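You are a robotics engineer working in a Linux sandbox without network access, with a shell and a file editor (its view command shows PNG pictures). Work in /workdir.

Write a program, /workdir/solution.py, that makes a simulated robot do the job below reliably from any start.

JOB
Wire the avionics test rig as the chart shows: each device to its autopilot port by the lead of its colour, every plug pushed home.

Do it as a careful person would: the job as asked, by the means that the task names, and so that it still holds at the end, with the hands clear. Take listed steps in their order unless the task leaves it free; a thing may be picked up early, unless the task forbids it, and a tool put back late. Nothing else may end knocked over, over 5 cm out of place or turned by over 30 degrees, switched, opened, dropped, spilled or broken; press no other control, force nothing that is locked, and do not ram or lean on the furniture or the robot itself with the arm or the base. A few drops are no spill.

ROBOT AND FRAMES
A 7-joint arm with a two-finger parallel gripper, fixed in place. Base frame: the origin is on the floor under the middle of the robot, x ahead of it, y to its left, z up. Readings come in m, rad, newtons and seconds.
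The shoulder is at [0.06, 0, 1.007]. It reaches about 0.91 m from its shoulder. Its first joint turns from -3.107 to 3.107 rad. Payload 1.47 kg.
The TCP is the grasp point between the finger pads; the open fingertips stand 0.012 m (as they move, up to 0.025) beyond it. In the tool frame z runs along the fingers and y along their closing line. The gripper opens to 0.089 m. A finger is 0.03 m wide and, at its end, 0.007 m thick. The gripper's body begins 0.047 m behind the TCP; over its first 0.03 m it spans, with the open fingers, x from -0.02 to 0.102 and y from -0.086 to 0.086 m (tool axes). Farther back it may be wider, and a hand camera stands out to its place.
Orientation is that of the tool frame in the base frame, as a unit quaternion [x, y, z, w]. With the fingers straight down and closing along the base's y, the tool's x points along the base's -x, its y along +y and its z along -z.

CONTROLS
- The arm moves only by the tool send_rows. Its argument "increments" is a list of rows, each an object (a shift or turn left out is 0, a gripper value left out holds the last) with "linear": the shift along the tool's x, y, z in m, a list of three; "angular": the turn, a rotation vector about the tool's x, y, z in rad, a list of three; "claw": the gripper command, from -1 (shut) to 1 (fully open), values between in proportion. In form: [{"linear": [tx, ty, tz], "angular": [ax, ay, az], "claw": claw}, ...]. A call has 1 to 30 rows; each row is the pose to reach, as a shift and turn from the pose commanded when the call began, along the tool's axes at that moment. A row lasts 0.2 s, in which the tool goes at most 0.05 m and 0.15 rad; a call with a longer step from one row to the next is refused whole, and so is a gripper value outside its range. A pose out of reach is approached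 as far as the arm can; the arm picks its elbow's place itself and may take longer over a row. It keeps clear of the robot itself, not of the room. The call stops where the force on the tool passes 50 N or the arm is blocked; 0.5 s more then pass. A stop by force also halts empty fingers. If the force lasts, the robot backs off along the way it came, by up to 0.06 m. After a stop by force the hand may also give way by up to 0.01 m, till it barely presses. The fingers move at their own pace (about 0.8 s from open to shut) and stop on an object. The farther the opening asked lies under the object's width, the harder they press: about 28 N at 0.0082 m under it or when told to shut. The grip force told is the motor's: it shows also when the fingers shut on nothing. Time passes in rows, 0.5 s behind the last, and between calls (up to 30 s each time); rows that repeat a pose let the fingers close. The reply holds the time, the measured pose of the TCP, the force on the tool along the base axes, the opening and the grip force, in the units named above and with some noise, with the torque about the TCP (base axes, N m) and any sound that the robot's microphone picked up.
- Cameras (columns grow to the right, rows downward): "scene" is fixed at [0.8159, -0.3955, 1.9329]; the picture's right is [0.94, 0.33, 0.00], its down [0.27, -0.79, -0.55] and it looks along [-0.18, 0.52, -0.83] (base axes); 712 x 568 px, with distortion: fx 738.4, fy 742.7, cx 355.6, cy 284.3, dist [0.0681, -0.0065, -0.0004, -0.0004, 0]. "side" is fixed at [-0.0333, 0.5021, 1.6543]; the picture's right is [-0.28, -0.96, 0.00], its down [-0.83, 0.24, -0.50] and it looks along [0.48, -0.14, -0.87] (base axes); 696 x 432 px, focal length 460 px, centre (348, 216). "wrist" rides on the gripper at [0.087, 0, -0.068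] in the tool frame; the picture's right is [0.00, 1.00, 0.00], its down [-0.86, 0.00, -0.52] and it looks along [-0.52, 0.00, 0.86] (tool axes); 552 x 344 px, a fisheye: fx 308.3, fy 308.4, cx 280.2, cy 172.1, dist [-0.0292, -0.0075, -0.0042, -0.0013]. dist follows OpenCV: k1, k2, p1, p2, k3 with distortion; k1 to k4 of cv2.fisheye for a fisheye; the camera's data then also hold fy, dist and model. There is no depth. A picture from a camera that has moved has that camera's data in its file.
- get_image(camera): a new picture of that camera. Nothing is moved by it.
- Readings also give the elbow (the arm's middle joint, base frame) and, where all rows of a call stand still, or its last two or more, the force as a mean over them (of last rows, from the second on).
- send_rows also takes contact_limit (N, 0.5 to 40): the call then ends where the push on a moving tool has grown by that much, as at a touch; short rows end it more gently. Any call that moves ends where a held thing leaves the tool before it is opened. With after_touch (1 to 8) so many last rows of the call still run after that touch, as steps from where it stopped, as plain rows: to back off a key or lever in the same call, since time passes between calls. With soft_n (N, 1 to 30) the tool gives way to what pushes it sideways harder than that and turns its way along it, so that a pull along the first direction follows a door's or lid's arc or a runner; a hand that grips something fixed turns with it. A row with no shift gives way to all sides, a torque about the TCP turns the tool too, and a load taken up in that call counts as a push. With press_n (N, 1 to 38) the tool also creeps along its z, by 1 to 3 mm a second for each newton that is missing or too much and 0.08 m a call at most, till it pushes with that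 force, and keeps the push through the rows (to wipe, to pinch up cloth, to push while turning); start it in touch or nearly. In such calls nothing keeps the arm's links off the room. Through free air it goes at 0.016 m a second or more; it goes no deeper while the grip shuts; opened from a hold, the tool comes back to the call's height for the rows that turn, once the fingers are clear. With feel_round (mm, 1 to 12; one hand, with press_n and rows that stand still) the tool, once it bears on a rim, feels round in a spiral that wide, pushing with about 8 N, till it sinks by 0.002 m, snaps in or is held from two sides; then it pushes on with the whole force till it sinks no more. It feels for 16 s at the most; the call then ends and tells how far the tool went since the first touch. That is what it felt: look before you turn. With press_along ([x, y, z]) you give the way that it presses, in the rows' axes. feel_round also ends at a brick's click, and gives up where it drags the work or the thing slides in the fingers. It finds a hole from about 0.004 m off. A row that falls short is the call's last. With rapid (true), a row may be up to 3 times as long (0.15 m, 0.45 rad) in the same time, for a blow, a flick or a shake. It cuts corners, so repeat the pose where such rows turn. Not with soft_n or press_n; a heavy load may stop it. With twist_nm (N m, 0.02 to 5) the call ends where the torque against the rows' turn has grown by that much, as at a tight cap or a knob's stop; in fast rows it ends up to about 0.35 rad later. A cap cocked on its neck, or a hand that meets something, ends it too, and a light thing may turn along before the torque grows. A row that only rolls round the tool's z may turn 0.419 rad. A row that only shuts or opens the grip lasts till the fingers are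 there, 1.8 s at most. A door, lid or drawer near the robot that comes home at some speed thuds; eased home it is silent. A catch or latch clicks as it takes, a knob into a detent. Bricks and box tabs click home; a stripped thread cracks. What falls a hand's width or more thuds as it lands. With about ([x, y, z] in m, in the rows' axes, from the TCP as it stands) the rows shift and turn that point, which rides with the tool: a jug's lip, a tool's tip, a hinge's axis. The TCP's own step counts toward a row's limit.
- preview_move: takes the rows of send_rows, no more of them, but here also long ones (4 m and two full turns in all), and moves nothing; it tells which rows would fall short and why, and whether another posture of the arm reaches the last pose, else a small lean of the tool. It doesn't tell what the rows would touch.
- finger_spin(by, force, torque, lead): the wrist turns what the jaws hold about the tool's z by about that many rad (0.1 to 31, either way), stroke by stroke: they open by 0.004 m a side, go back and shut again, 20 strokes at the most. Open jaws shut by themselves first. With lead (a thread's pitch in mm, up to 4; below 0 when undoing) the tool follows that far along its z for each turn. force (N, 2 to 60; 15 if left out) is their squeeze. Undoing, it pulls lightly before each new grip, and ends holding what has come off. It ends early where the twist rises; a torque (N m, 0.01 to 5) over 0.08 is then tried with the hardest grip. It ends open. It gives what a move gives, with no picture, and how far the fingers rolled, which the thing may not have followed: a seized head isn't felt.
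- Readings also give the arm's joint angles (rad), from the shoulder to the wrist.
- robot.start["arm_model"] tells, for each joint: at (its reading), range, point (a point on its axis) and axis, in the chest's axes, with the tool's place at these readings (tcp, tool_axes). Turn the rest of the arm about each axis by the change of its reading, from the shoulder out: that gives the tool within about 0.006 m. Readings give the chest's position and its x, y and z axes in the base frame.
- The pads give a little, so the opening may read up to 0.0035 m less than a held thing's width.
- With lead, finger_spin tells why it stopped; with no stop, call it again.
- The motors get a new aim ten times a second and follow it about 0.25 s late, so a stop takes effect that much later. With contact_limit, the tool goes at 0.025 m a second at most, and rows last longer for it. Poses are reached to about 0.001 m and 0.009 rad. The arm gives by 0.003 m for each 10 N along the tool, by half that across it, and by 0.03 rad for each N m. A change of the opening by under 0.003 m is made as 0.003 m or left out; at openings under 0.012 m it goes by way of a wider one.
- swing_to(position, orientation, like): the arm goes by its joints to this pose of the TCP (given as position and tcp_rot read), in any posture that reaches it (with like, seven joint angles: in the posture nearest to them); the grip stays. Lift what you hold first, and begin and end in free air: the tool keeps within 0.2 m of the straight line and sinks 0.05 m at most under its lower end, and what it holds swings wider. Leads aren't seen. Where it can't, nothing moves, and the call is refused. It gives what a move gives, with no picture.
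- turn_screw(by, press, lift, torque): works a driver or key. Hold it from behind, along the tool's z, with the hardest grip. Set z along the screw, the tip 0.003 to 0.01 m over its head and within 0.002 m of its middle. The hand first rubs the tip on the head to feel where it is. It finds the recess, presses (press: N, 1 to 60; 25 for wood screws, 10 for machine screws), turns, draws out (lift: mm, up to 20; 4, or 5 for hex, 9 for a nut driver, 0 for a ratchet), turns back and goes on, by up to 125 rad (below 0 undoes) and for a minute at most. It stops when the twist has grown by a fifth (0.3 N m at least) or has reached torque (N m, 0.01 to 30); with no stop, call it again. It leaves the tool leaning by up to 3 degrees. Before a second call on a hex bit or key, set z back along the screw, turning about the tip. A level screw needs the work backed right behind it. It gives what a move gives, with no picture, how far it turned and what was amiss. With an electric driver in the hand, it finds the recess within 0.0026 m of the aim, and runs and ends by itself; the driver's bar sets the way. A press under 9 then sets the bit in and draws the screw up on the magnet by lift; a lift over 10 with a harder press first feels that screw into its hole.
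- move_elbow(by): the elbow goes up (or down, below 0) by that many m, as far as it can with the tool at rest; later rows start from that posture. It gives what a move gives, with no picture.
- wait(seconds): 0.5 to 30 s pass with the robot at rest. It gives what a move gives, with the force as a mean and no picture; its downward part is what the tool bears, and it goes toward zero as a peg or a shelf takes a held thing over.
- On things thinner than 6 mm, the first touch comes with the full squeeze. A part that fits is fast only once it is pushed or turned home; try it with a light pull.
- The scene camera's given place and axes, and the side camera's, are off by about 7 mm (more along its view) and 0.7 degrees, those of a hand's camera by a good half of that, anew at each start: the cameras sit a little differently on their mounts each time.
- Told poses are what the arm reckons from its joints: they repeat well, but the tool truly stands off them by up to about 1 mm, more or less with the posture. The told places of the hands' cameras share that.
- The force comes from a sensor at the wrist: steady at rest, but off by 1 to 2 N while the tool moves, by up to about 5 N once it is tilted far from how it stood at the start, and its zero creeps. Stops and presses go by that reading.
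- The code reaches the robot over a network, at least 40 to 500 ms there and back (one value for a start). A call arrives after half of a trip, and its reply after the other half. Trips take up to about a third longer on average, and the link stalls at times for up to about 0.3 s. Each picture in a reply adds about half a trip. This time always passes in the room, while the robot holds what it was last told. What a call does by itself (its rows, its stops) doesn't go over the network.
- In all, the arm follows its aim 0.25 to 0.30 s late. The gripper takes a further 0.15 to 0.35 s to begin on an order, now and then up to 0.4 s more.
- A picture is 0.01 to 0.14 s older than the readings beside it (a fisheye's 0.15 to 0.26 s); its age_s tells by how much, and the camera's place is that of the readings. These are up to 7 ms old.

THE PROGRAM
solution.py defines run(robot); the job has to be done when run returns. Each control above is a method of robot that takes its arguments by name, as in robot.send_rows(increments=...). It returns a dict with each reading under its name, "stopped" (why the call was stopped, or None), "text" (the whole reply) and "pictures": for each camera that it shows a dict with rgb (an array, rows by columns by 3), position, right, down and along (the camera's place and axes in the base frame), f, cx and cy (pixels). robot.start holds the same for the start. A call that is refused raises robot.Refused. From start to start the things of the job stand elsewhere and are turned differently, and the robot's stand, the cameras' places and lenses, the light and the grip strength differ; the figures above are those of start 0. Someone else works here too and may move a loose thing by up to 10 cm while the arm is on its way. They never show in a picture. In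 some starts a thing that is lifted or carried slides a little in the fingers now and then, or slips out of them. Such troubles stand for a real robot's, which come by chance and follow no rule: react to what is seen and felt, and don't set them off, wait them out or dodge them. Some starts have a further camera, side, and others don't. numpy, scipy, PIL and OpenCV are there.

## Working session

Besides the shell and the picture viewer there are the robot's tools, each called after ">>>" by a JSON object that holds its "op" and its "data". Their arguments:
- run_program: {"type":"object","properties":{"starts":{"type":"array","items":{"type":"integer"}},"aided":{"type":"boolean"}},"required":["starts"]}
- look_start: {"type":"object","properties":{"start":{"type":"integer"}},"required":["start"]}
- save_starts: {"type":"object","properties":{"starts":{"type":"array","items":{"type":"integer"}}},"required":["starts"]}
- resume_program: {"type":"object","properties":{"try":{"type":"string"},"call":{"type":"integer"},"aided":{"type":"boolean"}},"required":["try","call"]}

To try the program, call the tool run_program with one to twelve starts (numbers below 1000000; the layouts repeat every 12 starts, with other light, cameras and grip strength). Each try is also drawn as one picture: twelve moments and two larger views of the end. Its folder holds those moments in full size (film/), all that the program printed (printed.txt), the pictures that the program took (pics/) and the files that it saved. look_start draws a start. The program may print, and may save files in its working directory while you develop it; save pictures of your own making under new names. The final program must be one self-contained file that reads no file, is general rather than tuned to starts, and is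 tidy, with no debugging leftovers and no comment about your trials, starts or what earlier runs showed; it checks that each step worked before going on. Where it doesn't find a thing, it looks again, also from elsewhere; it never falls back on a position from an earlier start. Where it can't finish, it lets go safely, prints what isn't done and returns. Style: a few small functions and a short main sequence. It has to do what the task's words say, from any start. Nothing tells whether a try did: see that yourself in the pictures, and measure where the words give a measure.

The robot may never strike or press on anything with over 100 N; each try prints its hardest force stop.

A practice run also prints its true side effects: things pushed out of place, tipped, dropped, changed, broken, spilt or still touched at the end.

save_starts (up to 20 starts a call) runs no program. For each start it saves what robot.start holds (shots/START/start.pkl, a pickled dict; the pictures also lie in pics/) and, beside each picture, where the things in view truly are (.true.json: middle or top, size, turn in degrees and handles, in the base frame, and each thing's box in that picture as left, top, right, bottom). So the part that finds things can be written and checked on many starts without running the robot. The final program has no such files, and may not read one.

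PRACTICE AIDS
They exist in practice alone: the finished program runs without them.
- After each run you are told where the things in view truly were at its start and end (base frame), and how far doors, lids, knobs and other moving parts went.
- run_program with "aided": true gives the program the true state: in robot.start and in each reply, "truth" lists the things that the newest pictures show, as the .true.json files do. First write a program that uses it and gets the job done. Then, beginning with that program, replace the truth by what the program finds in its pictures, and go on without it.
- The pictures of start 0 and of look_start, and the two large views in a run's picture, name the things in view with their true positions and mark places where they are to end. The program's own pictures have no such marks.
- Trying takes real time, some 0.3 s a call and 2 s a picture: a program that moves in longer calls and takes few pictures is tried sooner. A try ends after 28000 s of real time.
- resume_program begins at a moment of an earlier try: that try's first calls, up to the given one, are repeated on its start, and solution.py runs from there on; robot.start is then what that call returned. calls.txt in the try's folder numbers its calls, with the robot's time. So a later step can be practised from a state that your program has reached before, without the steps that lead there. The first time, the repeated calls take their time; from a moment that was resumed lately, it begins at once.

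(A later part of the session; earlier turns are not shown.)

>>> {"op": "run_program", "data": {"starts": [0,1,2,4,5,6,8,9,10,11], "aided": true}}

```text
start 0: the program ran to its end; ended at 55 s after 31 calls; force stops 0; side effects: none; picture: runs/006_start0/film.png
truly, at the start (base frame, m): orange lead middle [0.664, 0.128, 0.732]; orange plug middle [0.542, 0.259, 0.736], turned 43.0 degrees; orange plug middle [0.785, -0.004, 0.736], turned -137.0 degrees; yellow lead middle [0.671, 0.258, 0.732]; yellow plug middle [0.568, 0.404, 0.736], turned 35.0 degrees; yellow plug middle [0.775, 0.112, 0.736], turned -145.0 degrees; purple lead middle [0.618, 0.115, 0.732]; purple plug middle [0.493, 0.244, 0.736], turned 44.0 degrees; purple plug middle [0.741, -0.014, 0.736], turned -136.0 degrees; white lead middle [0.365, 0.435, 0.732]; white plug middle [0.24, 0.564, 0.736], turned 44.0 degrees; white plug middle [0.49, 0.307, 0.736], turned -136.0 degrees; blue lead middle [0.291, 0.455, 0.732]; blue plug middle [0.172, 0.588, 0.736], turned 42.0 degrees; blue plug middle [0.411, 0.321, 0.736], turned -138.0 degrees; green lead middle [0.481, 0.444, 0.732]
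truly, at the end (base frame, m): orange lead middle [0.664, 0.128, 0.732]; orange plug middle [0.542, 0.259, 0.736], turned 43.0 degrees; orange plug middle [0.785, -0.004, 0.736], turned -137.0 degrees; yellow lead middle [0.671, 0.258, 0.732]; yellow plug middle [0.568, 0.404, 0.736], turned 35.0 degrees; yellow plug middle [0.775, 0.112, 0.736], turned -145.0 degrees; purple lead middle [0.618, 0.115, 0.732]; purple plug middle [0.493, 0.244, 0.736], turned 44.0 degrees; purple plug middle [0.741, -0.014, 0.736], turned -136.0 degrees; white lead middle [0.365, 0.435, 0.732]; white plug middle [0.24, 0.564, 0.736], turned 44.0 degrees; white plug middle [0.49, 0.307, 0.736], turned -136.0 degrees; blue lead middle [0.291, 0.455, 0.732]; blue plug middle [0.172, 0.588, 0.736], turned 42.0 degrees; blue plug middle [0.411, 0.321, 0.736], turned -138.0 degrees; green lead middle [0.481, 0.444, 0.732]
0.7737561 [0.60475463 0.4062928  0.73       0.8115781 ]
swing 6.9 [0.38, 0.045, 0.197, 2.093, 0.07, 0.75, -0.281] None
0.4129355 [0.4688118  0.23546656 0.73       0.78539816]
go 10.4 [0.726, -0.712, 0.517, 2.77, 0.332, 0.787, 0.185] None 
go 13.3 [0.36, -0.098, 0.703, 2.716, -0.03, 0.248, 0.307] None 
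go 16.6 [0.243, 0.009, 0.25, 2.651, 0.321, 0.246, -0.593] None 
go 19.8 [-0.016, 0.227, 0.072, 2.288, 0.361, 0.449, -1.04] None 
go 22.2 [-0.141, -0.014, -0.033, 2.217, 0.293, 0.81, -1.145] None 
go 26.2 [-0.141, 0.009, 0.853, 2.452, -0.421, 0.705, 1.812] None 
go 30.1 [0.051, -0.059, 0.44, 2.602, 0.286, 0.358, -0.546] None 
go 33.6 [-0.028, 0.183, 0.321, 2.213, 0.23, 0.89, -2.224] None 
go 36.0 [0.007, 0.436, 0.351, 1.937, 0.11, 0.909, -2.073] None 
go 38.0 [0.051, 0.482, 0.372, 2.037, 0.115, 0.749, -2.033] None 
go 39.6 [0.061, 0.511, 0.361, 2.023, 0.094, 0.742, -2.03] None 
go 41.2 [0.065, 0.524, 0.36, 2.033, 0.093, 0.71, -2.021] stopped in row 1: the force on the tool changed by as much as was asked; the commanded pose now lies on the row's line, as far along as the tool got 
go 43.4 [0.019, 0.358, 0.403, 1.997, 0.138, 0.916, -2.026] None 
go 46.9 [0.002, -0.297, 0.473, 2.805, 0.56, 0.407, -0.803] None 
go 50.8 [0.08, 0.531, 0.817, 1.967, -0.806, 0.983, 2.154] None 
go 52.8 [0.047, 0.628, 0.749, 1.963, -0.902, 0.904, 2.149] None 
go 54.8 [-0.002, 0.489, 0.824, 1.958, -0.764, 0.991, 2.047] None 
real 1798415198.676974 1798415307.8670294

start 1: the program ran to its end; ended at 44 s after 31 calls; force stops 0; side effects: none; picture: runs/006_start1/film.png
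truly, at the start (base frame, m): orange lead middle [0.748, 0.13, 0.732]; orange plug middle [0.61, 0.245, 0.736], turned 50.0 degrees; orange plug middle [0.886, 0.016, 0.736], turned -130.0 degrees; yellow lead middle [0.669, 0.095, 0.732]; yellow plug middle [0.549, 0.228, 0.736], turned 42.0 degrees; yellow plug middle [0.79, -0.037, 0.736], turned -138.0 degrees; purple lead middle [0.616, 0.04, 0.732]; purple plug middle [0.48, 0.158, 0.736], turned 49.0 degrees; purple plug middle [0.751, -0.077, 0.736], turned -131.0 degrees; white lead middle [0.334, 0.381, 0.732]; white plug middle [0.208, 0.508, 0.736], turned 45.0 degrees; white plug middle [0.461, 0.254, 0.736], turned -135.0 degrees; blue lead middle [0.295, 0.363, 0.732]; blue plug middle [0.166, 0.487, 0.736], turned 46.0 degrees; blue plug middle [0.424, 0.238, 0.736], turned -134.0 degrees; green lead middle [0.453, 0.432, 0.732]
truly, at the end (base frame, m): orange lead middle [0.748, 0.13, 0.732]; orange plug middle [0.61, 0.245, 0.736], turned 50.0 degrees; orange plug middle [0.886, 0.016, 0.736], turned -130.0 degrees; yellow lead middle [0.669, 0.095, 0.732]; yellow plug middle [0.549, 0.228, 0.736], turned 42.0 degrees; yellow plug middle [0.79, -0.037, 0.736], turned -138.0 degrees; purple lead middle [0.616, 0.04, 0.732]; purple plug middle [0.48, 0.158, 0.736], turned 49.0 degrees; purple plug middle [0.751, -0.077, 0.736], turned -131.0 degrees; white lead middle [0.334, 0.381, 0.732]; white plug middle [0.208, 0.508, 0.736], turned 45.0 degrees; white plug middle [0.461, 0.254, 0.736], turned -135.0 degrees; blue lead middle [0.295, 0.363, 0.732]; blue plug middle [0.166, 0.487, 0.736], turned 46.0 degrees; blue plug middle [0.424, 0.238, 0.736], turned -134.0 degrees; green lead middle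 [0.453, 0.432, 0.732]
0.6787528 [0.5939697  0.36062446 0.73       0.78539816]
swing 6.7 [0.431, -0.066, 0.08, 2.218, 0.113, 0.737, -0.349] None
0.5191703 [0.59908574 0.34056024 0.73       0.77667152]
go 9.2 [0.627, -0.059, 0.403, 2.295, -0.066, 0.651, 0.305] None 
go 11.2 [0.689, 0.372, 0.243, 2.114, -0.302, 0.422, 0.391] None 
go 13.7 [0.237, 0.452, 0.295, 2.04, -0.126, 0.417, -0.176] None 
go 16.1 [-0.063, 0.637, 0.307, 1.698, -0.059, 0.607, -0.564] None 
go 18.0 [-0.267, 0.386, 0.356, 1.74, 0.058, 0.843, -0.761] None 
go 21.2 [0.642, 0.497, 0.08, 1.761, -0.384, 0.904, 1.749] None 
go 24.5 [0.056, 0.454, 0.497, 1.981, -0.272, 0.517, -0.072] None 
go 27.7 [-0.234, 0.859, 0.871, 1.477, -0.407, 1.154, -1.7] None 
go 30.0 [-0.759, 0.599, 1.026, 2.035, -0.363, 0.963, -1.97] None 
go 31.2 [-0.691, 0.632, 0.976, 2.142, -0.412, 0.829, -1.887] None 
go 32.1 [-0.674, 0.654, 0.948, 2.142, -0.433, 0.805, -1.881] None 
go 33.3 [-0.663, 0.663, 0.934, 2.147, -0.447, 0.784, -1.876] stopped in row 1: the force on the tool changed by as much as was asked; the commanded pose now lies on the row's line, as far along as the tool got 
go 34.8 [-0.813, 0.503, 1.131, 2.122, -0.283, 0.956, -1.948] None 
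go 38.0 [-0.182, 0.279, 0.674, 2.255, -0.208, 0.429, -0.148] None 
go 41.6 [0.433, 0.234, 0.337, 2.236, -0.513, 0.744, 1.943] None 
go 42.8 [0.403, 0.344, 0.264, 2.234, -0.614, 0.63, 1.951] None 
go 44.1 [0.374, 0.192, 0.314, 2.224, -0.471, 0.766, 1.817] None 
real 1798415168.986124 1798415267.0411212

start 2: the program ran to its end; ended at 47 s after 31 calls; force stops 0; side effects: none; picture: runs/006_start2/film.png
truly, at the start (base frame, m): orange lead middle [0.556, -0.276, 0.732]; orange plug middle [0.552, -0.096, 0.736], turned 1.0 degrees; orange plug middle [0.559, -0.455, 0.736], turned -179.0 degrees; yellow lead middle [0.673, -0.239, 0.732]; yellow plug middle [0.671, -0.059, 0.736], turned 1.0 degrees; yellow plug middle [0.675, -0.418, 0.736], turned -179.0 degrees; purple lead middle [0.51, -0.283, 0.732]; purple plug middle [0.509, -0.104, 0.736], turned 0.0 degrees; purple plug middle [0.511, -0.462, 0.736], turned -180.0 degrees; white lead middle [0.641, 0.12, 0.733]; white plug middle [0.675, 0.296, 0.736], turned -11.0 degrees; white plug middle [0.607, -0.056, 0.736], turned 169.0 degrees; blue lead middle [0.548, 0.179, 0.733]; blue plug middle [0.544, 0.357, 0.736], turned 0.0 degrees; blue plug middle [0.549, 0.001, 0.736], turned 178.0 degrees; green lead middle [0.645, 0.19, 0.733]
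truly, at the end (base frame, m): orange lead middle [0.556, -0.276, 0.732]; orange plug middle [0.552, -0.096, 0.736], turned 1.0 degrees; orange plug middle [0.559, -0.455, 0.736], turned -179.0 degrees; yellow lead middle [0.673, -0.239, 0.732]; yellow plug middle [0.671, -0.059, 0.736], turned 1.0 degrees; yellow plug middle [0.675, -0.418, 0.736], turned -179.0 degrees; purple lead middle [0.51, -0.283, 0.732]; purple plug middle [0.509, -0.104, 0.736], turned 0.0 degrees; purple plug middle [0.511, -0.462, 0.736], turned -180.0 degrees; white lead middle [0.641, 0.12, 0.733]; white plug middle [0.675, 0.296, 0.736], turned -11.0 degrees; white plug middle [0.607, -0.056, 0.736], turned 169.0 degrees; blue lead middle [0.548, 0.179, 0.733]; blue plug middle [0.544, 0.357, 0.736], turned 0.0 degrees; blue plug middle [0.549, 0.001, 0.736], turned 178.0 degrees; green lead middle [0.645, 0.19, 0.733]
0.8456189 [ 0.708 -0.024  0.73   0.   ]
swing 6.3 [0.024, -0.068, -0.077, 2.224, 0.017, 0.724, -0.063] None
0.44881335 [ 0.49151003 -0.0582914   0.73       -0.00872665]
go 9.3 [0.239, -0.599, 0.443, 2.721, 0.117, 0.77, 0.567] None 
go 11.6 [-0.08, -0.079, 0.517, 2.695, -0.255, 0.286, 0.689] None 
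go 14.3 [-0.096, -0.108, -0.051, 2.8, 0.155, 0.194, -0.286] None 
go 16.9 [-0.255, 0.077, -0.38, 2.501, 0.482, 0.396, -1.052] None 
go 18.9 [-0.412, -0.281, -0.49, 2.47, 0.101, 0.756, -0.958] None 
go 22.4 [-0.675, -0.075, 0.766, 2.512, -0.314, 0.735, 1.911] None 
go 25.8 [-0.262, -0.178, 0.119, 2.744, 0.178, 0.321, -0.295] None 
go 29.1 [-0.145, 0.03, -0.243, 2.402, 0.342, 0.84, -2.194] None 
go 31.2 [-0.255, 0.316, -0.182, 2.086, 0.38, 0.901, -2.269] None 
go 32.6 [-0.209, 0.365, -0.131, 2.169, 0.431, 0.747, -2.241] None 
go 33.6 [-0.223, 0.389, -0.117, 2.175, 0.461, 0.716, -2.272] None 
go 34.9 [-0.223, 0.407, -0.115, 2.168, 0.461, 0.714, -2.272] stopped in row 1: the force on the tool changed by as much as was asked; the commanded pose now lies on the row's line, as far along as the tool got 
go 36.6 [-0.213, 0.225, -0.145, 2.149, 0.361, 0.895, -2.176] None 
go 39.9 [-0.326, -0.459, 0.187, 2.972, 0.311, 0.377, -0.414] None 
go 43.7 [-0.45, 0.62, 0.637, 1.747, -0.695, 1.08, 2.271] None 
go 45.1 [-0.511, 0.674, 0.602, 1.803, -0.773, 0.976, 2.271] None 
go 46.6 [-0.538, 0.55, 0.648, 1.785, -0.663, 1.077, 2.183] None 
real 1798415140.8644881 1798415244.6299014

start 4: the program ran to its end; ended at 50 s after 31 calls; force stops 0; side effects: none; picture: runs/006_start4/film.png
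truly, at the start (base frame, m): orange lead middle [0.504, -0.21, 0.732]; orange plug middle [0.506, -0.031, 0.736], turned -1.0 degrees; orange plug middle [0.502, -0.389, 0.736], turned 179.0 degrees; yellow lead middle [0.638, -0.21, 0.732]; yellow plug middle [0.649, -0.031, 0.736], turned -3.0 degrees; yellow plug middle [0.628, -0.389, 0.736], turned 177.0 degrees; purple lead middle [0.456, -0.221, 0.732]; purple plug middle [0.454, -0.041, 0.736], turned 1.0 degrees; purple plug middle [0.458, -0.4, 0.736], turned -179.0 degrees; white lead middle [0.518, 0.242, 0.732]; white plug middle [0.516, 0.421, 0.736], turned 0.0 degrees; white plug middle [0.519, 0.063, 0.736], turned -180.0 degrees; blue lead middle [0.458, 0.197, 0.732]; blue plug middle [0.446, 0.376, 0.736], turned 4.0 degrees; blue plug middle [0.471, 0.018, 0.736], turned -176.0 degrees; green lead middle [0.64, 0.232, 0.732]
truly, at the end (base frame, m): orange lead middle [0.504, -0.21, 0.732]; orange plug middle [0.506, -0.031, 0.736], turned -1.0 degrees; orange plug middle [0.502, -0.389, 0.736], turned 179.0 degrees; yellow lead middle [0.638, -0.21, 0.732]; yellow plug middle [0.649, -0.031, 0.736], turned -3.0 degrees; yellow plug middle [0.628, -0.389, 0.736], turned 177.0 degrees; purple lead middle [0.456, -0.221, 0.732]; purple plug middle [0.454, -0.041, 0.736], turned 1.0 degrees; purple plug middle [0.458, -0.4, 0.736], turned -179.0 degrees; white lead middle [0.518, 0.242, 0.732]; white plug middle [0.516, 0.421, 0.736], turned 0.0 degrees; white plug middle [0.519, 0.063, 0.736], turned -180.0 degrees; blue lead middle [0.458, 0.197, 0.732]; blue plug middle [0.446, 0.376, 0.736], turned 4.0 degrees; blue plug middle [0.471, 0.018, 0.736], turned -176.0 degrees; green lead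 middle [0.64, 0.232, 0.732]
0.542296 [0.66  0.033 0.73  0.   ]
swing 6.7 [0.099, -0.225, -0.016, 2.382, -0.045, 0.724, 0.112] None
0.45400822 [ 0.447 -0.009  0.73   0.   ]
go 10.0 [0.398, -0.621, 0.492, 2.709, 0.12, 0.815, 0.763] None 
go 12.5 [0.042, -0.134, 0.593, 2.731, -0.251, 0.325, 0.869] None 
go 15.5 [0.024, -0.269, -0.072, 2.962, -0.037, 0.19, -0.01] None 
go 18.2 [0.07, -0.155, -0.709, 2.742, 0.188, 0.311, -0.819] None 
go 20.3 [-0.295, -0.586, -0.625, 2.658, -0.18, 0.813, -0.754] None 
go 24.1 [-0.592, -0.257, 0.857, 2.635, -0.094, 0.744, 1.88] None 
go 27.8 [-0.049, -0.365, 0.026, 2.915, 0.038, 0.333, -0.049] None 
go 31.2 [0.435, -0.209, -0.744, 2.616, 0.164, 0.761, -1.993] None 
go 33.3 [0.461, 0.159, -0.801, 2.365, 0.49, 0.831, -2.292] None 
go 35.0 [0.471, 0.244, -0.691, 2.426, 0.672, 0.702, -2.358] None 
go 36.3 [0.456, 0.284, -0.667, 2.419, 0.712, 0.684, -2.386] None 
go 37.7 [0.445, 0.302, -0.653, 2.417, 0.735, 0.675, -2.403] stopped in row 1: the force on the tool changed by as much as was asked; the commanded pose now lies on the row's line, as far along as the tool got 
go 39.6 [0.504, 0.03, -0.754, 2.416, 0.38, 0.813, -2.114] None 
go 43.0 [-0.056, -0.744, 0.033, 3.142, 0.068, 0.48, -0.086] None 
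go 46.9 [-0.415, 0.412, 0.806, 2.094, -0.663, 0.97, 2.37] None 
go 48.6 [-0.429, 0.468, 0.71, 2.155, -0.77, 0.855, 2.391] None 
go 50.3 [-0.532, 0.312, 0.834, 2.147, -0.604, 0.955, 2.255] None 
real 1798415171.2241294 1798415278.66154

start 5: the program ran to its end; ended at 53 s after 31 calls; force stops 0; side effects: none; picture: runs/006_start5/film.png
truly, at the start (base frame, m): orange lead middle [0.419, -0.172, 0.732]; orange plug middle [0.419, 0.008, 0.736], turned 0.0 degrees; orange plug middle [0.42, -0.351, 0.736], turned -180.0 degrees; yellow lead middle [0.482, -0.165, 0.732]; yellow plug middle [0.489, 0.014, 0.736], turned -2.0 degrees; yellow plug middle [0.475, -0.344, 0.736], turned 178.0 degrees; purple lead middle [0.357, -0.157, 0.732]; purple plug middle [0.36, 0.022, 0.736], turned -1.0 degrees; purple plug middle [0.354, -0.336, 0.736], turned 179.0 degrees; white lead middle [0.418, 0.287, 0.732]; white plug middle [0.419, 0.466, 0.736], turned 0.0 degrees; white plug middle [0.417, 0.107, 0.736], turned 180.0 degrees; blue lead middle [0.346, 0.287, 0.732]; blue plug middle [0.345, 0.466, 0.736], turned 0.0 degrees; blue plug middle [0.347, 0.108, 0.736], turned -180.0 degrees; green lead middle [0.519, 0.268, 0.732]
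truly, at the end (base frame, m): orange lead middle [0.419, -0.172, 0.732]; orange plug middle [0.419, 0.008, 0.736], turned 0.0 degrees; orange plug middle [0.42, -0.351, 0.736], turned -180.0 degrees; yellow lead middle [0.482, -0.165, 0.732]; yellow plug middle [0.489, 0.014, 0.736], turned -2.0 degrees; yellow plug middle [0.475, -0.344, 0.736], turned 178.0 degrees; purple lead middle [0.357, -0.157, 0.732]; purple plug middle [0.36, 0.022, 0.736], turned -1.0 degrees; purple plug middle [0.354, -0.336, 0.736], turned 179.0 degrees; white lead middle [0.418, 0.287, 0.732]; white plug middle [0.419, 0.466, 0.736], turned 0.0 degrees; white plug middle [0.417, 0.107, 0.736], turned 180.0 degrees; blue lead middle [0.346, 0.287, 0.732]; blue plug middle [0.345, 0.466, 0.736], turned 0.0 degrees; blue plug middle [0.347, 0.108, 0.736], turned -180.0 degrees; green lead middle [0.519, 0.268, 0.732]
0.77979475 [0.543 0.045 0.73  0.   ]
swing 6.3 [0.141, -0.667, 0.014, 2.723, -0.04, 0.826, 0.173] None
0.39309236 [0.33593485 0.00893189 0.73       0.00872665]
go 9.7 [0.562, -0.892, 0.698, 2.772, 0.344, 1.021, 0.913] None 
go 12.5 [0.281, -0.471, 0.803, 2.941, 0.271, 0.421, 0.798] None 
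go 16.8 [1.115, -1.009, -0.902, 3.147, -1.201, 0.906, 1.281] None row 4 (row 4: the arm would meet the robot's body; short by 0.024 m and 0.0 rad)
go 19.6 [1.304, -1.799, -1.318, 3.163, -1.571, 1.724, 1.269] None row 1 (row 1: joint 4 at its end (1 is at the shoulder); short by 0.013 m and 0.0 rad)
go 21.6 [1.295, -1.864, -1.325, 3.163, -1.573, 1.785, 1.241] None row 1 (row 1: joint 4 at its end (1 is at the shoulder); short by 0.035 m and 0.0 rad)
go 25.5 [1.663, -1.335, -1.152, 2.822, -1.155, 1.728, 2.934] None 
go 29.5 [0.826, -1.721, -1.154, 3.154, -1.344, 1.539, 0.813] None 
go 32.9 [0.805, -1.658, -1.295, 2.852, -1.105, 1.599, -1.031] None 
go 35.2 [1.129, -1.571, -1.429, 2.67, -1.243, 1.475, -0.895] None 
go 37.1 [1.21, -1.578, -1.599, 2.71, -1.408, 1.375, -0.792] None 
go 38.6 [1.22, -1.569, -1.637, 2.71, -1.449, 1.36, -0.784] None 
go 40.0 [1.216, -1.567, -1.667, 2.71, -1.475, 1.339, -0.791] stopped in row 1: the force on the tool changed by as much as was asked; the commanded pose now lies on the row's line, as far along as the tool got 
go 42.1 [1.229, -1.553, -1.36, 2.686, -1.189, 1.459, -0.771] None 
go 44.5 [0.667, -2.023, -1.288, 3.168, -1.312, 1.756, 0.129] None row 8 (row 8: joint 2, 4 at its end (1 is at the shoulder); short by 0.004 m and 0.035 rad)
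go 49.1 [2.262, -1.038, -1.545, 2.299, -1.194, 1.496, 2.932] None 
go 51.1 [2.175, -1.072, -1.644, 2.377, -1.319, 1.431, 2.911] None 
go 52.9 [2.087, -1.03, -1.45, 2.356, -1.171, 1.52, 2.852] None 
real 1798415169.2142015 1798415284.0654693

start 6: the program ran to its end; ended at 47 s after 31 calls; force stops 0; side effects: none; picture: runs/006_start6/film.png
truly, at the start (base frame, m): orange lead middle [0.177, -0.541, 0.732]; orange plug middle [0.302, -0.412, 0.736], turned -44.0 degrees; orange plug middle [0.053, -0.669, 0.736], turned 136.0 degrees; yellow lead middle [0.238, -0.643, 0.732]; yellow plug middle [0.371, -0.523, 0.736], turned -48.0 degrees; yellow plug middle [0.104, -0.763, 0.736], turned 132.0 degrees; purple lead middle [0.139, -0.52, 0.732]; purple plug middle [0.261, -0.388, 0.736], turned -43.0 degrees; purple plug middle [0.018, -0.651, 0.736], turned 137.0 degrees; white lead middle [0.478, -0.237, 0.732]; white plug middle [0.603, -0.108, 0.736], turned -44.0 degrees; white plug middle [0.353, -0.365, 0.736], turned 136.0 degrees; blue lead middle [0.47, -0.182, 0.732]; blue plug middle [0.593, -0.052, 0.736], turned -43.0 degrees; blue plug middle [0.347, -0.313, 0.736], turned 137.0 degrees; green lead middle [0.606, -0.305, 0.732]
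truly, at the end (base frame, m): orange lead middle [0.177, -0.541, 0.732]; orange plug middle [0.302, -0.412, 0.736], turned -44.0 degrees; orange plug middle [0.053, -0.669, 0.736], turned 136.0 degrees; yellow lead middle [0.238, -0.643, 0.732]; yellow plug middle [0.371, -0.523, 0.736], turned -48.0 degrees; yellow plug middle [0.104, -0.763, 0.736], turned 132.0 degrees; purple lead middle [0.139, -0.52, 0.732]; purple plug middle [0.261, -0.388, 0.736], turned -43.0 degrees; purple plug middle [0.018, -0.651, 0.736], turned 137.0 degrees; white lead middle [0.478, -0.237, 0.732]; white plug middle [0.603, -0.108, 0.736], turned -44.0 degrees; white plug middle [0.353, -0.365, 0.736], turned 136.0 degrees; blue lead middle [0.47, -0.182, 0.732]; blue plug middle [0.593, -0.052, 0.736], turned -43.0 degrees; blue plug middle [0.347, -0.313, 0.736], turned 137.0 degrees; green lead middle [0.606, -0.305, 0.732]
0.67201954 [ 0.44759859 -0.49426764  0.73       -0.78539816]
swing 6.6 [-0.902, -0.127, -0.056, 2.285, 0.059, 0.726, -0.209] None
0.49745613 [ 0.32244069 -0.30971277  0.73       -0.78539816]
go 10.3 [-0.464, -0.641, 0.478, 2.735, 0.147, 0.798, 0.653] None 
go 12.5 [-0.808, -0.136, 0.572, 2.738, -0.225, 0.302, 0.754] None 
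go 15.2 [-0.791, -0.206, -0.103, 2.902, 0.037, 0.187, -0.141] None 
go 17.9 [-0.775, -0.037, -0.646, 2.627, 0.384, 0.36, -0.988] None 
go 19.8 [-1.103, -0.449, -0.597, 2.578, -0.068, 0.775, -0.838] None 
go 23.2 [-1.457, -0.206, 0.85, 2.606, -0.157, 0.714, 1.859] None 
go 26.6 [-0.902, -0.288, 0.026, 2.85, 0.077, 0.323, -0.166] None 
go 29.9 [-0.534, -0.086, -0.602, 2.519, 0.281, 0.803, -2.121] None 
go 32.2 [-0.744, 0.33, -0.576, 2.119, 0.496, 0.958, -2.463] None 
go 33.6 [-0.707, 0.365, -0.51, 2.22, 0.585, 0.808, -2.473] None 
go 34.6 [-0.714, 0.398, -0.497, 2.215, 0.604, 0.787, -2.487] None 
go 35.8 [-0.723, 0.405, -0.485, 2.22, 0.623, 0.777, -2.505] stopped in row 1: the force on the tool changed by as much as was asked; the commanded pose now lies on the row's line, as far along as the tool got 
go 37.5 [-0.675, 0.211, -0.562, 2.197, 0.431, 0.934, -2.344] None 
go 40.8 [-0.934, -0.611, 0.04, 3.068, 0.12, 0.431, -0.211] None 
go 44.5 [-1.424, 0.316, 0.763, 2.203, -0.66, 0.848, 2.129] None 
go 45.9 [-1.447, 0.424, 0.679, 2.21, -0.81, 0.763, 2.175] None 
go 47.3 [-1.51, 0.251, 0.759, 2.208, -0.592, 0.845, 1.997] None 
real 1798415170.8728163 1798415274.0290577

start 8: the program ran to its end; ended at 47 s after 31 calls; force stops 0; side effects: none; picture: runs/006_start8/film.png
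truly, at the start (base frame, m): orange lead middle [0.56, -0.268, 0.732]; orange plug middle [0.568, -0.089, 0.736], turned -3.0 degrees; orange plug middle [0.552, -0.447, 0.736], turned 177.0 degrees; yellow lead middle [0.7, -0.284, 0.732]; yellow plug middle [0.688, -0.102, 0.736], turned 8.0 degrees; yellow plug middle [0.738, -0.457, 0.736], turned -172.0 degrees; purple lead middle [0.506, -0.288, 0.732]; purple plug middle [0.497, -0.109, 0.736], turned 3.0 degrees; purple plug middle [0.516, -0.467, 0.736], turned -177.0 degrees; white lead middle [0.563, 0.177, 0.732]; white plug middle [0.562, 0.356, 0.736], turned 0.0 degrees; white plug middle [0.565, -0.002, 0.736], turned -180.0 degrees; blue lead middle [0.498, 0.193, 0.732]; blue plug middle [0.498, 0.372, 0.736], turned 0.0 degrees; blue plug middle [0.498, 0.014, 0.736], turned 180.0 degrees; green lead middle [0.687, 0.203, 0.732]
truly, at the end (base frame, m): orange lead middle [0.56, -0.268, 0.732]; orange plug middle [0.568, -0.089, 0.736], turned -3.0 degrees; orange plug middle [0.552, -0.447, 0.736], turned 177.0 degrees; yellow lead middle [0.7, -0.284, 0.732]; yellow plug middle [0.688, -0.102, 0.736], turned 8.0 degrees; yellow plug middle [0.738, -0.457, 0.736], turned -172.0 degrees; purple lead middle [0.506, -0.288, 0.732]; purple plug middle [0.497, -0.109, 0.736], turned 3.0 degrees; purple plug middle [0.516, -0.467, 0.736], turned -177.0 degrees; white lead middle [0.563, 0.177, 0.732]; white plug middle [0.562, 0.356, 0.736], turned 0.0 degrees; white plug middle [0.565, -0.002, 0.736], turned -180.0 degrees; blue lead middle [0.498, 0.193, 0.732]; blue plug middle [0.498, 0.372, 0.736], turned 0.0 degrees; blue plug middle [0.498, 0.014, 0.736], turned 180.0 degrees; green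 lead middle [0.687, 0.203, 0.732]
0.645218 [ 0.69  -0.042  0.73   0.   ]
swing 6.2 [0.007, -0.122, -0.101, 2.281, 0.023, 0.721, -0.11] None
0.34795687 [ 0.48634484 -0.01551448  0.73        0.01745329]
go 9.4 [0.227, -0.557, 0.559, 2.665, 0.157, 0.773, 0.625] None 
go 11.7 [-0.136, -0.052, 0.679, 2.648, -0.319, 0.325, 0.822] None 
go 14.3 [-0.119, -0.131, 0.091, 2.829, 0.141, 0.183, -0.18] None 
go 17.0 [-0.23, 0.005, -0.325, 2.59, 0.428, 0.354, -0.96] None 
go 18.8 [-0.428, -0.38, -0.41, 2.564, 0.065, 0.754, -0.885] None 
go 22.3 [-0.887, -0.129, 1.093, 2.519, -0.216, 0.74, 1.92] None 
go 25.8 [-0.274, -0.22, 0.257, 2.779, 0.209, 0.323, -0.225] None 
go 29.1 [-0.098, -0.017, -0.194, 2.457, 0.349, 0.815, -2.135] None 
go 31.1 [-0.208, 0.3, -0.246, 2.108, 0.384, 0.902, -2.334] None 
go 32.6 [-0.171, 0.353, -0.19, 2.192, 0.449, 0.761, -2.328] None 
go 33.7 [-0.176, 0.379, -0.182, 2.189, 0.464, 0.738, -2.342] None 
go 35.0 [-0.18, 0.396, -0.175, 2.187, 0.471, 0.724, -2.349] stopped in row 1: the force on the tool changed by as much as was asked; the commanded pose now lies on the row's line, as far along as the tool got 
go 36.6 [-0.168, 0.213, -0.209, 2.161, 0.358, 0.922, -2.239] None 
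go 39.9 [-0.246, -0.51, 0.271, 3.004, 0.351, 0.386, -0.314] None 
go 43.6 [-0.586, 0.534, 0.866, 1.984, -0.789, 1.023, 2.29] None 
go 45.1 [-0.625, 0.607, 0.798, 2.018, -0.897, 0.934, 2.302] None 
go 46.5 [-0.681, 0.461, 0.88, 2.009, -0.742, 1.014, 2.187] None 
real 1798415140.9610498 1798415247.7192447

start 9: the program ran to its end; ended at 44 s after 31 calls; force stops 0; side effects: none; picture: runs/006_start9/film.png
truly, at the start (base frame, m): orange lead middle [0.553, -0.273, 0.732]; orange plug middle [0.55, -0.093, 0.736], turned 1.0 degrees; orange plug middle [0.556, -0.452, 0.736], turned -179.0 degrees; yellow lead middle [0.631, -0.244, 0.732]; yellow plug middle [0.666, -0.068, 0.736], turned -11.0 degrees; yellow plug middle [0.597, -0.42, 0.736], turned 169.0 degrees; purple lead middle [0.515, -0.249, 0.732]; purple plug middle [0.51, -0.069, 0.736], turned 2.0 degrees; purple plug middle [0.521, -0.428, 0.736], turned -178.0 degrees; white lead middle [0.561, 0.187, 0.732]; white plug middle [0.558, 0.366, 0.736], turned 1.0 degrees; white plug middle [0.564, 0.008, 0.736], turned -179.0 degrees; blue lead middle [0.559, 0.116, 0.737]; blue plug middle [0.539, 0.295, 0.736], turned 8.0 degrees; blue plug middle [0.59, -0.059, 0.736], turned -172.0 degrees; green lead middle [0.672, 0.211, 0.732]
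truly, at the end (base frame, m): orange lead middle [0.553, -0.273, 0.732]; orange plug middle [0.55, -0.093, 0.736], turned 1.0 degrees; orange plug middle [0.556, -0.452, 0.736], turned -179.0 degrees; yellow lead middle [0.631, -0.244, 0.732]; yellow plug middle [0.666, -0.068, 0.736], turned -11.0 degrees; yellow plug middle [0.597, -0.42, 0.736], turned 169.0 degrees; purple lead middle [0.515, -0.249, 0.732]; purple plug middle [0.51, -0.069, 0.736], turned 2.0 degrees; purple plug middle [0.521, -0.428, 0.736], turned -178.0 degrees; white lead middle [0.561, 0.187, 0.732]; white plug middle [0.564, 0.008, 0.736], turned -179.0 degrees; blue lead middle [0.559, 0.116, 0.737]; blue plug middle [0.539, 0.295, 0.736], turned 8.0 degrees; blue plug middle [0.59, -0.059, 0.736], turned -172.0 degrees; green lead middle [0.672, 0.211, 0.732]; green plug middle [0.737, 0.375, 0.736], turned -15.0 degrees
0.76218385 [ 0.708 -0.03   0.73   0.   ]
swing 6.1 [-0.003, -0.066, -0.063, 2.222, 0.017, 0.724, -0.077] None
0.44167647 [ 0.495 -0.018  0.73   0.   ]
go 9.2 [0.243, -0.504, 0.518, 2.641, 0.099, 0.752, 0.663] None 
go 11.3 [-0.068, -0.012, 0.583, 2.613, -0.377, 0.332, 0.859] None 
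go 13.8 [-0.129, -0.106, 0.094, 2.803, 0.082, 0.185, -0.112] None 
go 16.4 [-0.248, 0.021, -0.302, 2.576, 0.429, 0.351, -0.939] None 
go 18.1 [-0.433, -0.368, -0.394, 2.555, 0.075, 0.749, -0.869] None 
go 21.4 [-0.857, -0.058, 1.049, 2.48, -0.298, 0.759, 1.986] None 
go 24.7 [-0.335, -0.195, 0.318, 2.749, 0.192, 0.328, -0.188] None 
go 27.9 [-0.182, 0.003, -0.105, 2.438, 0.36, 0.805, -2.122] None 
go 29.9 [-0.234, 0.283, -0.127, 2.129, 0.365, 0.873, -2.222] None 
go 31.2 [-0.19, 0.34, -0.073, 2.208, 0.424, 0.716, -2.21] None 
go 32.1 [-0.195, 0.368, -0.066, 2.206, 0.436, 0.691, -2.224] None 
go 33.4 [-0.199, 0.384, -0.063, 2.206, 0.443, 0.677, -2.231] stopped in row 1: the force on the tool changed by as much as was asked; the commanded pose now lies on the row's line, as far along as the tool got 
go 34.9 [-0.19, 0.202, -0.091, 2.178, 0.351, 0.876, -2.128] None 
go 38.1 [-0.274, -0.473, 0.298, 2.974, 0.354, 0.38, -0.3] None 
go 41.8 [-0.564, 0.536, 0.862, 1.979, -0.782, 1.03, 2.286] None 
go 43.1 [-0.6, 0.6, 0.794, 2.023, -0.895, 0.932, 2.306] None 
go 44.4 [-0.682, 0.471, 0.904, 2.009, -0.756, 1.025, 2.197] None 
real 1798415140.4935875 1798415241.4791527

start 10: the program ran to its end; ended at 57 s after 31 calls; force stops 0; side effects: none; picture: runs/006_start10/film.png
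truly, at the start (base frame, m): orange lead middle [0.219, -0.5, 0.732]; orange plug middle [0.377, -0.414, 0.736], turned -61.0 degrees; orange plug middle [0.062, -0.585, 0.736], turned 119.0 degrees; yellow lead middle [0.216, -0.504, 0.733]; yellow plug middle [0.323, -0.376, 0.736], turned -58.0 degrees; yellow plug middle [0.114, -0.636, 0.736], turned 123.0 degrees; purple lead middle [0.166, -0.418, 0.732]; purple plug middle [0.298, -0.297, 0.736], turned -48.0 degrees; purple plug middle [0.034, -0.539, 0.736], turned 132.0 degrees; white lead middle [0.514, -0.149, 0.732]; white plug middle [0.64, -0.022, 0.736], turned -45.0 degrees; white plug middle [0.387, -0.275, 0.736], turned 135.0 degrees; blue lead middle [0.48, -0.124, 0.732]; blue plug middle [0.6, 0.009, 0.736], turned -42.0 degrees; blue plug middle [0.36, -0.257, 0.736], turned 138.0 degrees; green lead middle [0.571, -0.219, 0.732]
truly, at the end (base frame, m): orange lead middle [0.219, -0.5, 0.732]; orange plug middle [0.377, -0.414, 0.736], turned -61.0 degrees; orange plug middle [0.062, -0.585, 0.736], turned 119.0 degrees; yellow lead middle [0.216, -0.504, 0.733]; yellow plug middle [0.323, -0.376, 0.736], turned -58.0 degrees; yellow plug middle [0.114, -0.636, 0.736], turned 123.0 degrees; purple lead middle [0.166, -0.418, 0.732]; purple plug middle [0.298, -0.297, 0.736], turned -48.0 degrees; purple plug middle [0.034, -0.539, 0.736], turned 132.0 degrees; white lead middle [0.514, -0.149, 0.732]; white plug middle [0.64, -0.022, 0.736], turned -45.0 degrees; white plug middle [0.387, -0.275, 0.736], turned 135.0 degrees; blue lead middle [0.48, -0.124, 0.732]; blue plug middle [0.6, 0.009, 0.736], turned -42.0 degrees; blue plug middle [0.36, -0.257, 0.736], turned 138.0 degrees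; green lead middle [0.571, -0.219, 0.732]
0.6645486 [ 0.43911331 -0.43487067  0.73       -0.78539816]
swing 6.1 [-0.888, -0.305, 0.003, 2.457, 0.033, 0.73, -0.122] None
0.46647123 [ 0.44123463 -0.41577879  0.73       -0.78539816]
go 9.7 [-0.7, -0.108, 0.452, 2.332, -0.133, 0.681, 0.637] None 
go 12.8 [-0.782, 0.318, 0.382, 2.201, -0.499, 0.442, 0.782] None 
go 16.2 [-1.234, 0.258, 0.375, 2.342, -0.232, 0.304, 0.117] None 
go 19.6 [-1.669, 0.356, 0.433, 2.171, -0.061, 0.414, -0.436] None 
go 22.2 [-1.874, -0.005, 0.454, 2.229, 0.241, 0.716, -0.806] None 
go 26.4 [-1.267, 0.424, 0.688, 1.974, -0.639, 0.986, 2.14] None 
go 30.6 [-1.901, 0.405, 1.052, 2.26, -0.7, 0.494, 0.447] None 
go 34.2 [-2.108, 0.956, 1.33, 1.911, -0.759, 1.1, -1.285] None 
go 37.2 [-2.665, 0.895, 1.532, 2.412, -0.808, 0.967, -1.278] None 
go 39.5 [-2.505, 0.876, 1.374, 2.464, -0.911, 0.808, -1.159] None 
go 41.3 [-2.475, 0.881, 1.328, 2.461, -0.937, 0.782, -1.15] None 
go 42.9 [-2.461, 0.883, 1.304, 2.459, -0.951, 0.766, -1.148] stopped in row 1: the force on the tool changed by as much as was asked; the commanded pose now lies on the row's line, as far along as the tool got 
go 45.3 [-2.644, 0.848, 1.623, 2.45, -0.756, 0.955, -1.196] None 
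go 48.6 [-2.423, 0.19, 1.529, 2.534, -0.429, 0.368, 0.258] None 
go 52.7 [-1.433, 0.319, 0.984, 2.258, -0.675, 0.916, 2.368] None 
go 54.9 [-1.45, 0.414, 0.881, 2.299, -0.829, 0.822, 2.41] None 
go 57.1 [-1.562, 0.201, 1.014, 2.297, -0.56, 0.887, 2.199] None 
real 1798415197.9951758 1798415305.317261

start 11: the program ran to its end; ended at 48 s after 31 calls; force stops 0; side effects: none; picture: runs/006_start11/film.png
truly, at the start (base frame, m): orange lead middle [0.514, -0.248, 0.732]; orange plug middle [0.518, -0.069, 0.736], turned -1.0 degrees; orange plug middle [0.509, -0.427, 0.736], turned 179.0 degrees; yellow lead middle [0.619, -0.259, 0.732]; yellow plug middle [0.614, -0.079, 0.736], turned 2.0 degrees; yellow plug middle [0.625, -0.438, 0.736], turned -178.0 degrees; purple lead middle [0.459, -0.288, 0.732]; purple plug middle [0.465, -0.109, 0.736], turned -2.0 degrees; purple plug middle [0.452, -0.467, 0.736], turned 178.0 degrees; white lead middle [0.516, 0.198, 0.732]; white plug middle [0.52, 0.377, 0.736], turned -1.0 degrees; white plug middle [0.511, 0.019, 0.736], turned 179.0 degrees; blue lead middle [0.473, 0.154, 0.732]; blue plug middle [0.472, 0.333, 0.736], turned 0.0 degrees; blue plug middle [0.474, -0.025, 0.736], turned -180.0 degrees; green lead middle [0.622, 0.175, 0.732]
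truly, at the end (base frame, m): orange lead middle [0.514, -0.248, 0.732]; orange plug middle [0.518, -0.069, 0.736], turned -1.0 degrees; orange plug middle [0.509, -0.427, 0.736], turned 179.0 degrees; yellow lead middle [0.619, -0.259, 0.732]; yellow plug middle [0.614, -0.079, 0.736], turned 2.0 degrees; yellow plug middle [0.625, -0.438, 0.736], turned -178.0 degrees; purple lead middle [0.459, -0.288, 0.732]; purple plug middle [0.465, -0.109, 0.736], turned -2.0 degrees; purple plug middle [0.452, -0.467, 0.736], turned 178.0 degrees; white lead middle [0.516, 0.198, 0.732]; white plug middle [0.52, 0.377, 0.736], turned -1.0 degrees; white plug middle [0.511, 0.019, 0.736], turned 179.0 degrees; blue lead middle [0.473, 0.154, 0.732]; blue plug middle [0.472, 0.333, 0.736], turned 0.0 degrees; blue plug middle [0.474, -0.025, 0.736], turned -180.0 degrees; green lead middle [0.622, 0.175, 0.732]
0.7687137 [ 0.672 -0.039  0.73   0.   ]
swing 6.6 [-0.112, -0.185, 0.019, 2.346, 0.037, 0.717, -0.117] None
0.50821775 [ 0.65676555 -0.02973242  0.73       -0.00872665]
go 9.5 [0.099, -0.003, 0.396, 2.225, -0.187, 0.698, 0.634] None 
go 11.8 [0.091, 0.389, 0.271, 2.086, -0.419, 0.464, 0.7] None 
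go 14.5 [-0.351, 0.335, 0.284, 2.217, -0.22, 0.344, 0.115] None 
go 17.2 [-0.749, 0.422, 0.325, 2.049, -0.037, 0.45, -0.431] None 
go 19.1 [-0.944, 0.089, 0.347, 2.122, 0.168, 0.728, -0.703] None 
go 22.6 [-0.227, 0.469, 0.403, 1.836, -0.529, 0.984, 2.044] None 
go 26.1 [-0.784, 0.384, 0.731, 2.145, -0.504, 0.483, 0.305] None 
go 29.4 [-1.155, 0.853, 1.143, 1.791, -0.585, 1.042, -1.4] None 
go 31.9 [-1.754, 0.716, 1.333, 2.232, -0.578, 0.925, -1.592] None 
go 33.4 [-1.611, 0.731, 1.206, 2.304, -0.651, 0.778, -1.471] None 
go 34.5 [-1.59, 0.75, 1.169, 2.307, -0.677, 0.747, -1.478] None 
go 35.8 [-1.573, 0.756, 1.147, 2.302, -0.688, 0.738, -1.471] stopped in row 1: the force on the tool changed by as much as was asked; the commanded pose now lies on the row's line, as far along as the tool got 
go 37.5 [-1.787, 0.654, 1.445, 2.299, -0.518, 0.904, -1.527] None 
go 40.8 [-1.068, 0.176, 0.977, 2.421, -0.33, 0.38, 0.188] None 
go 44.5 [-0.414, 0.302, 0.691, 2.19, -0.59, 0.88, 2.264] None 
go 46.0 [-0.428, 0.382, 0.593, 2.232, -0.709, 0.771, 2.288] None 
go 47.4 [-0.473, 0.211, 0.663, 2.22, -0.515, 0.878, 2.129] None 
real 1798415140.4012933 1798415247.7149627
```

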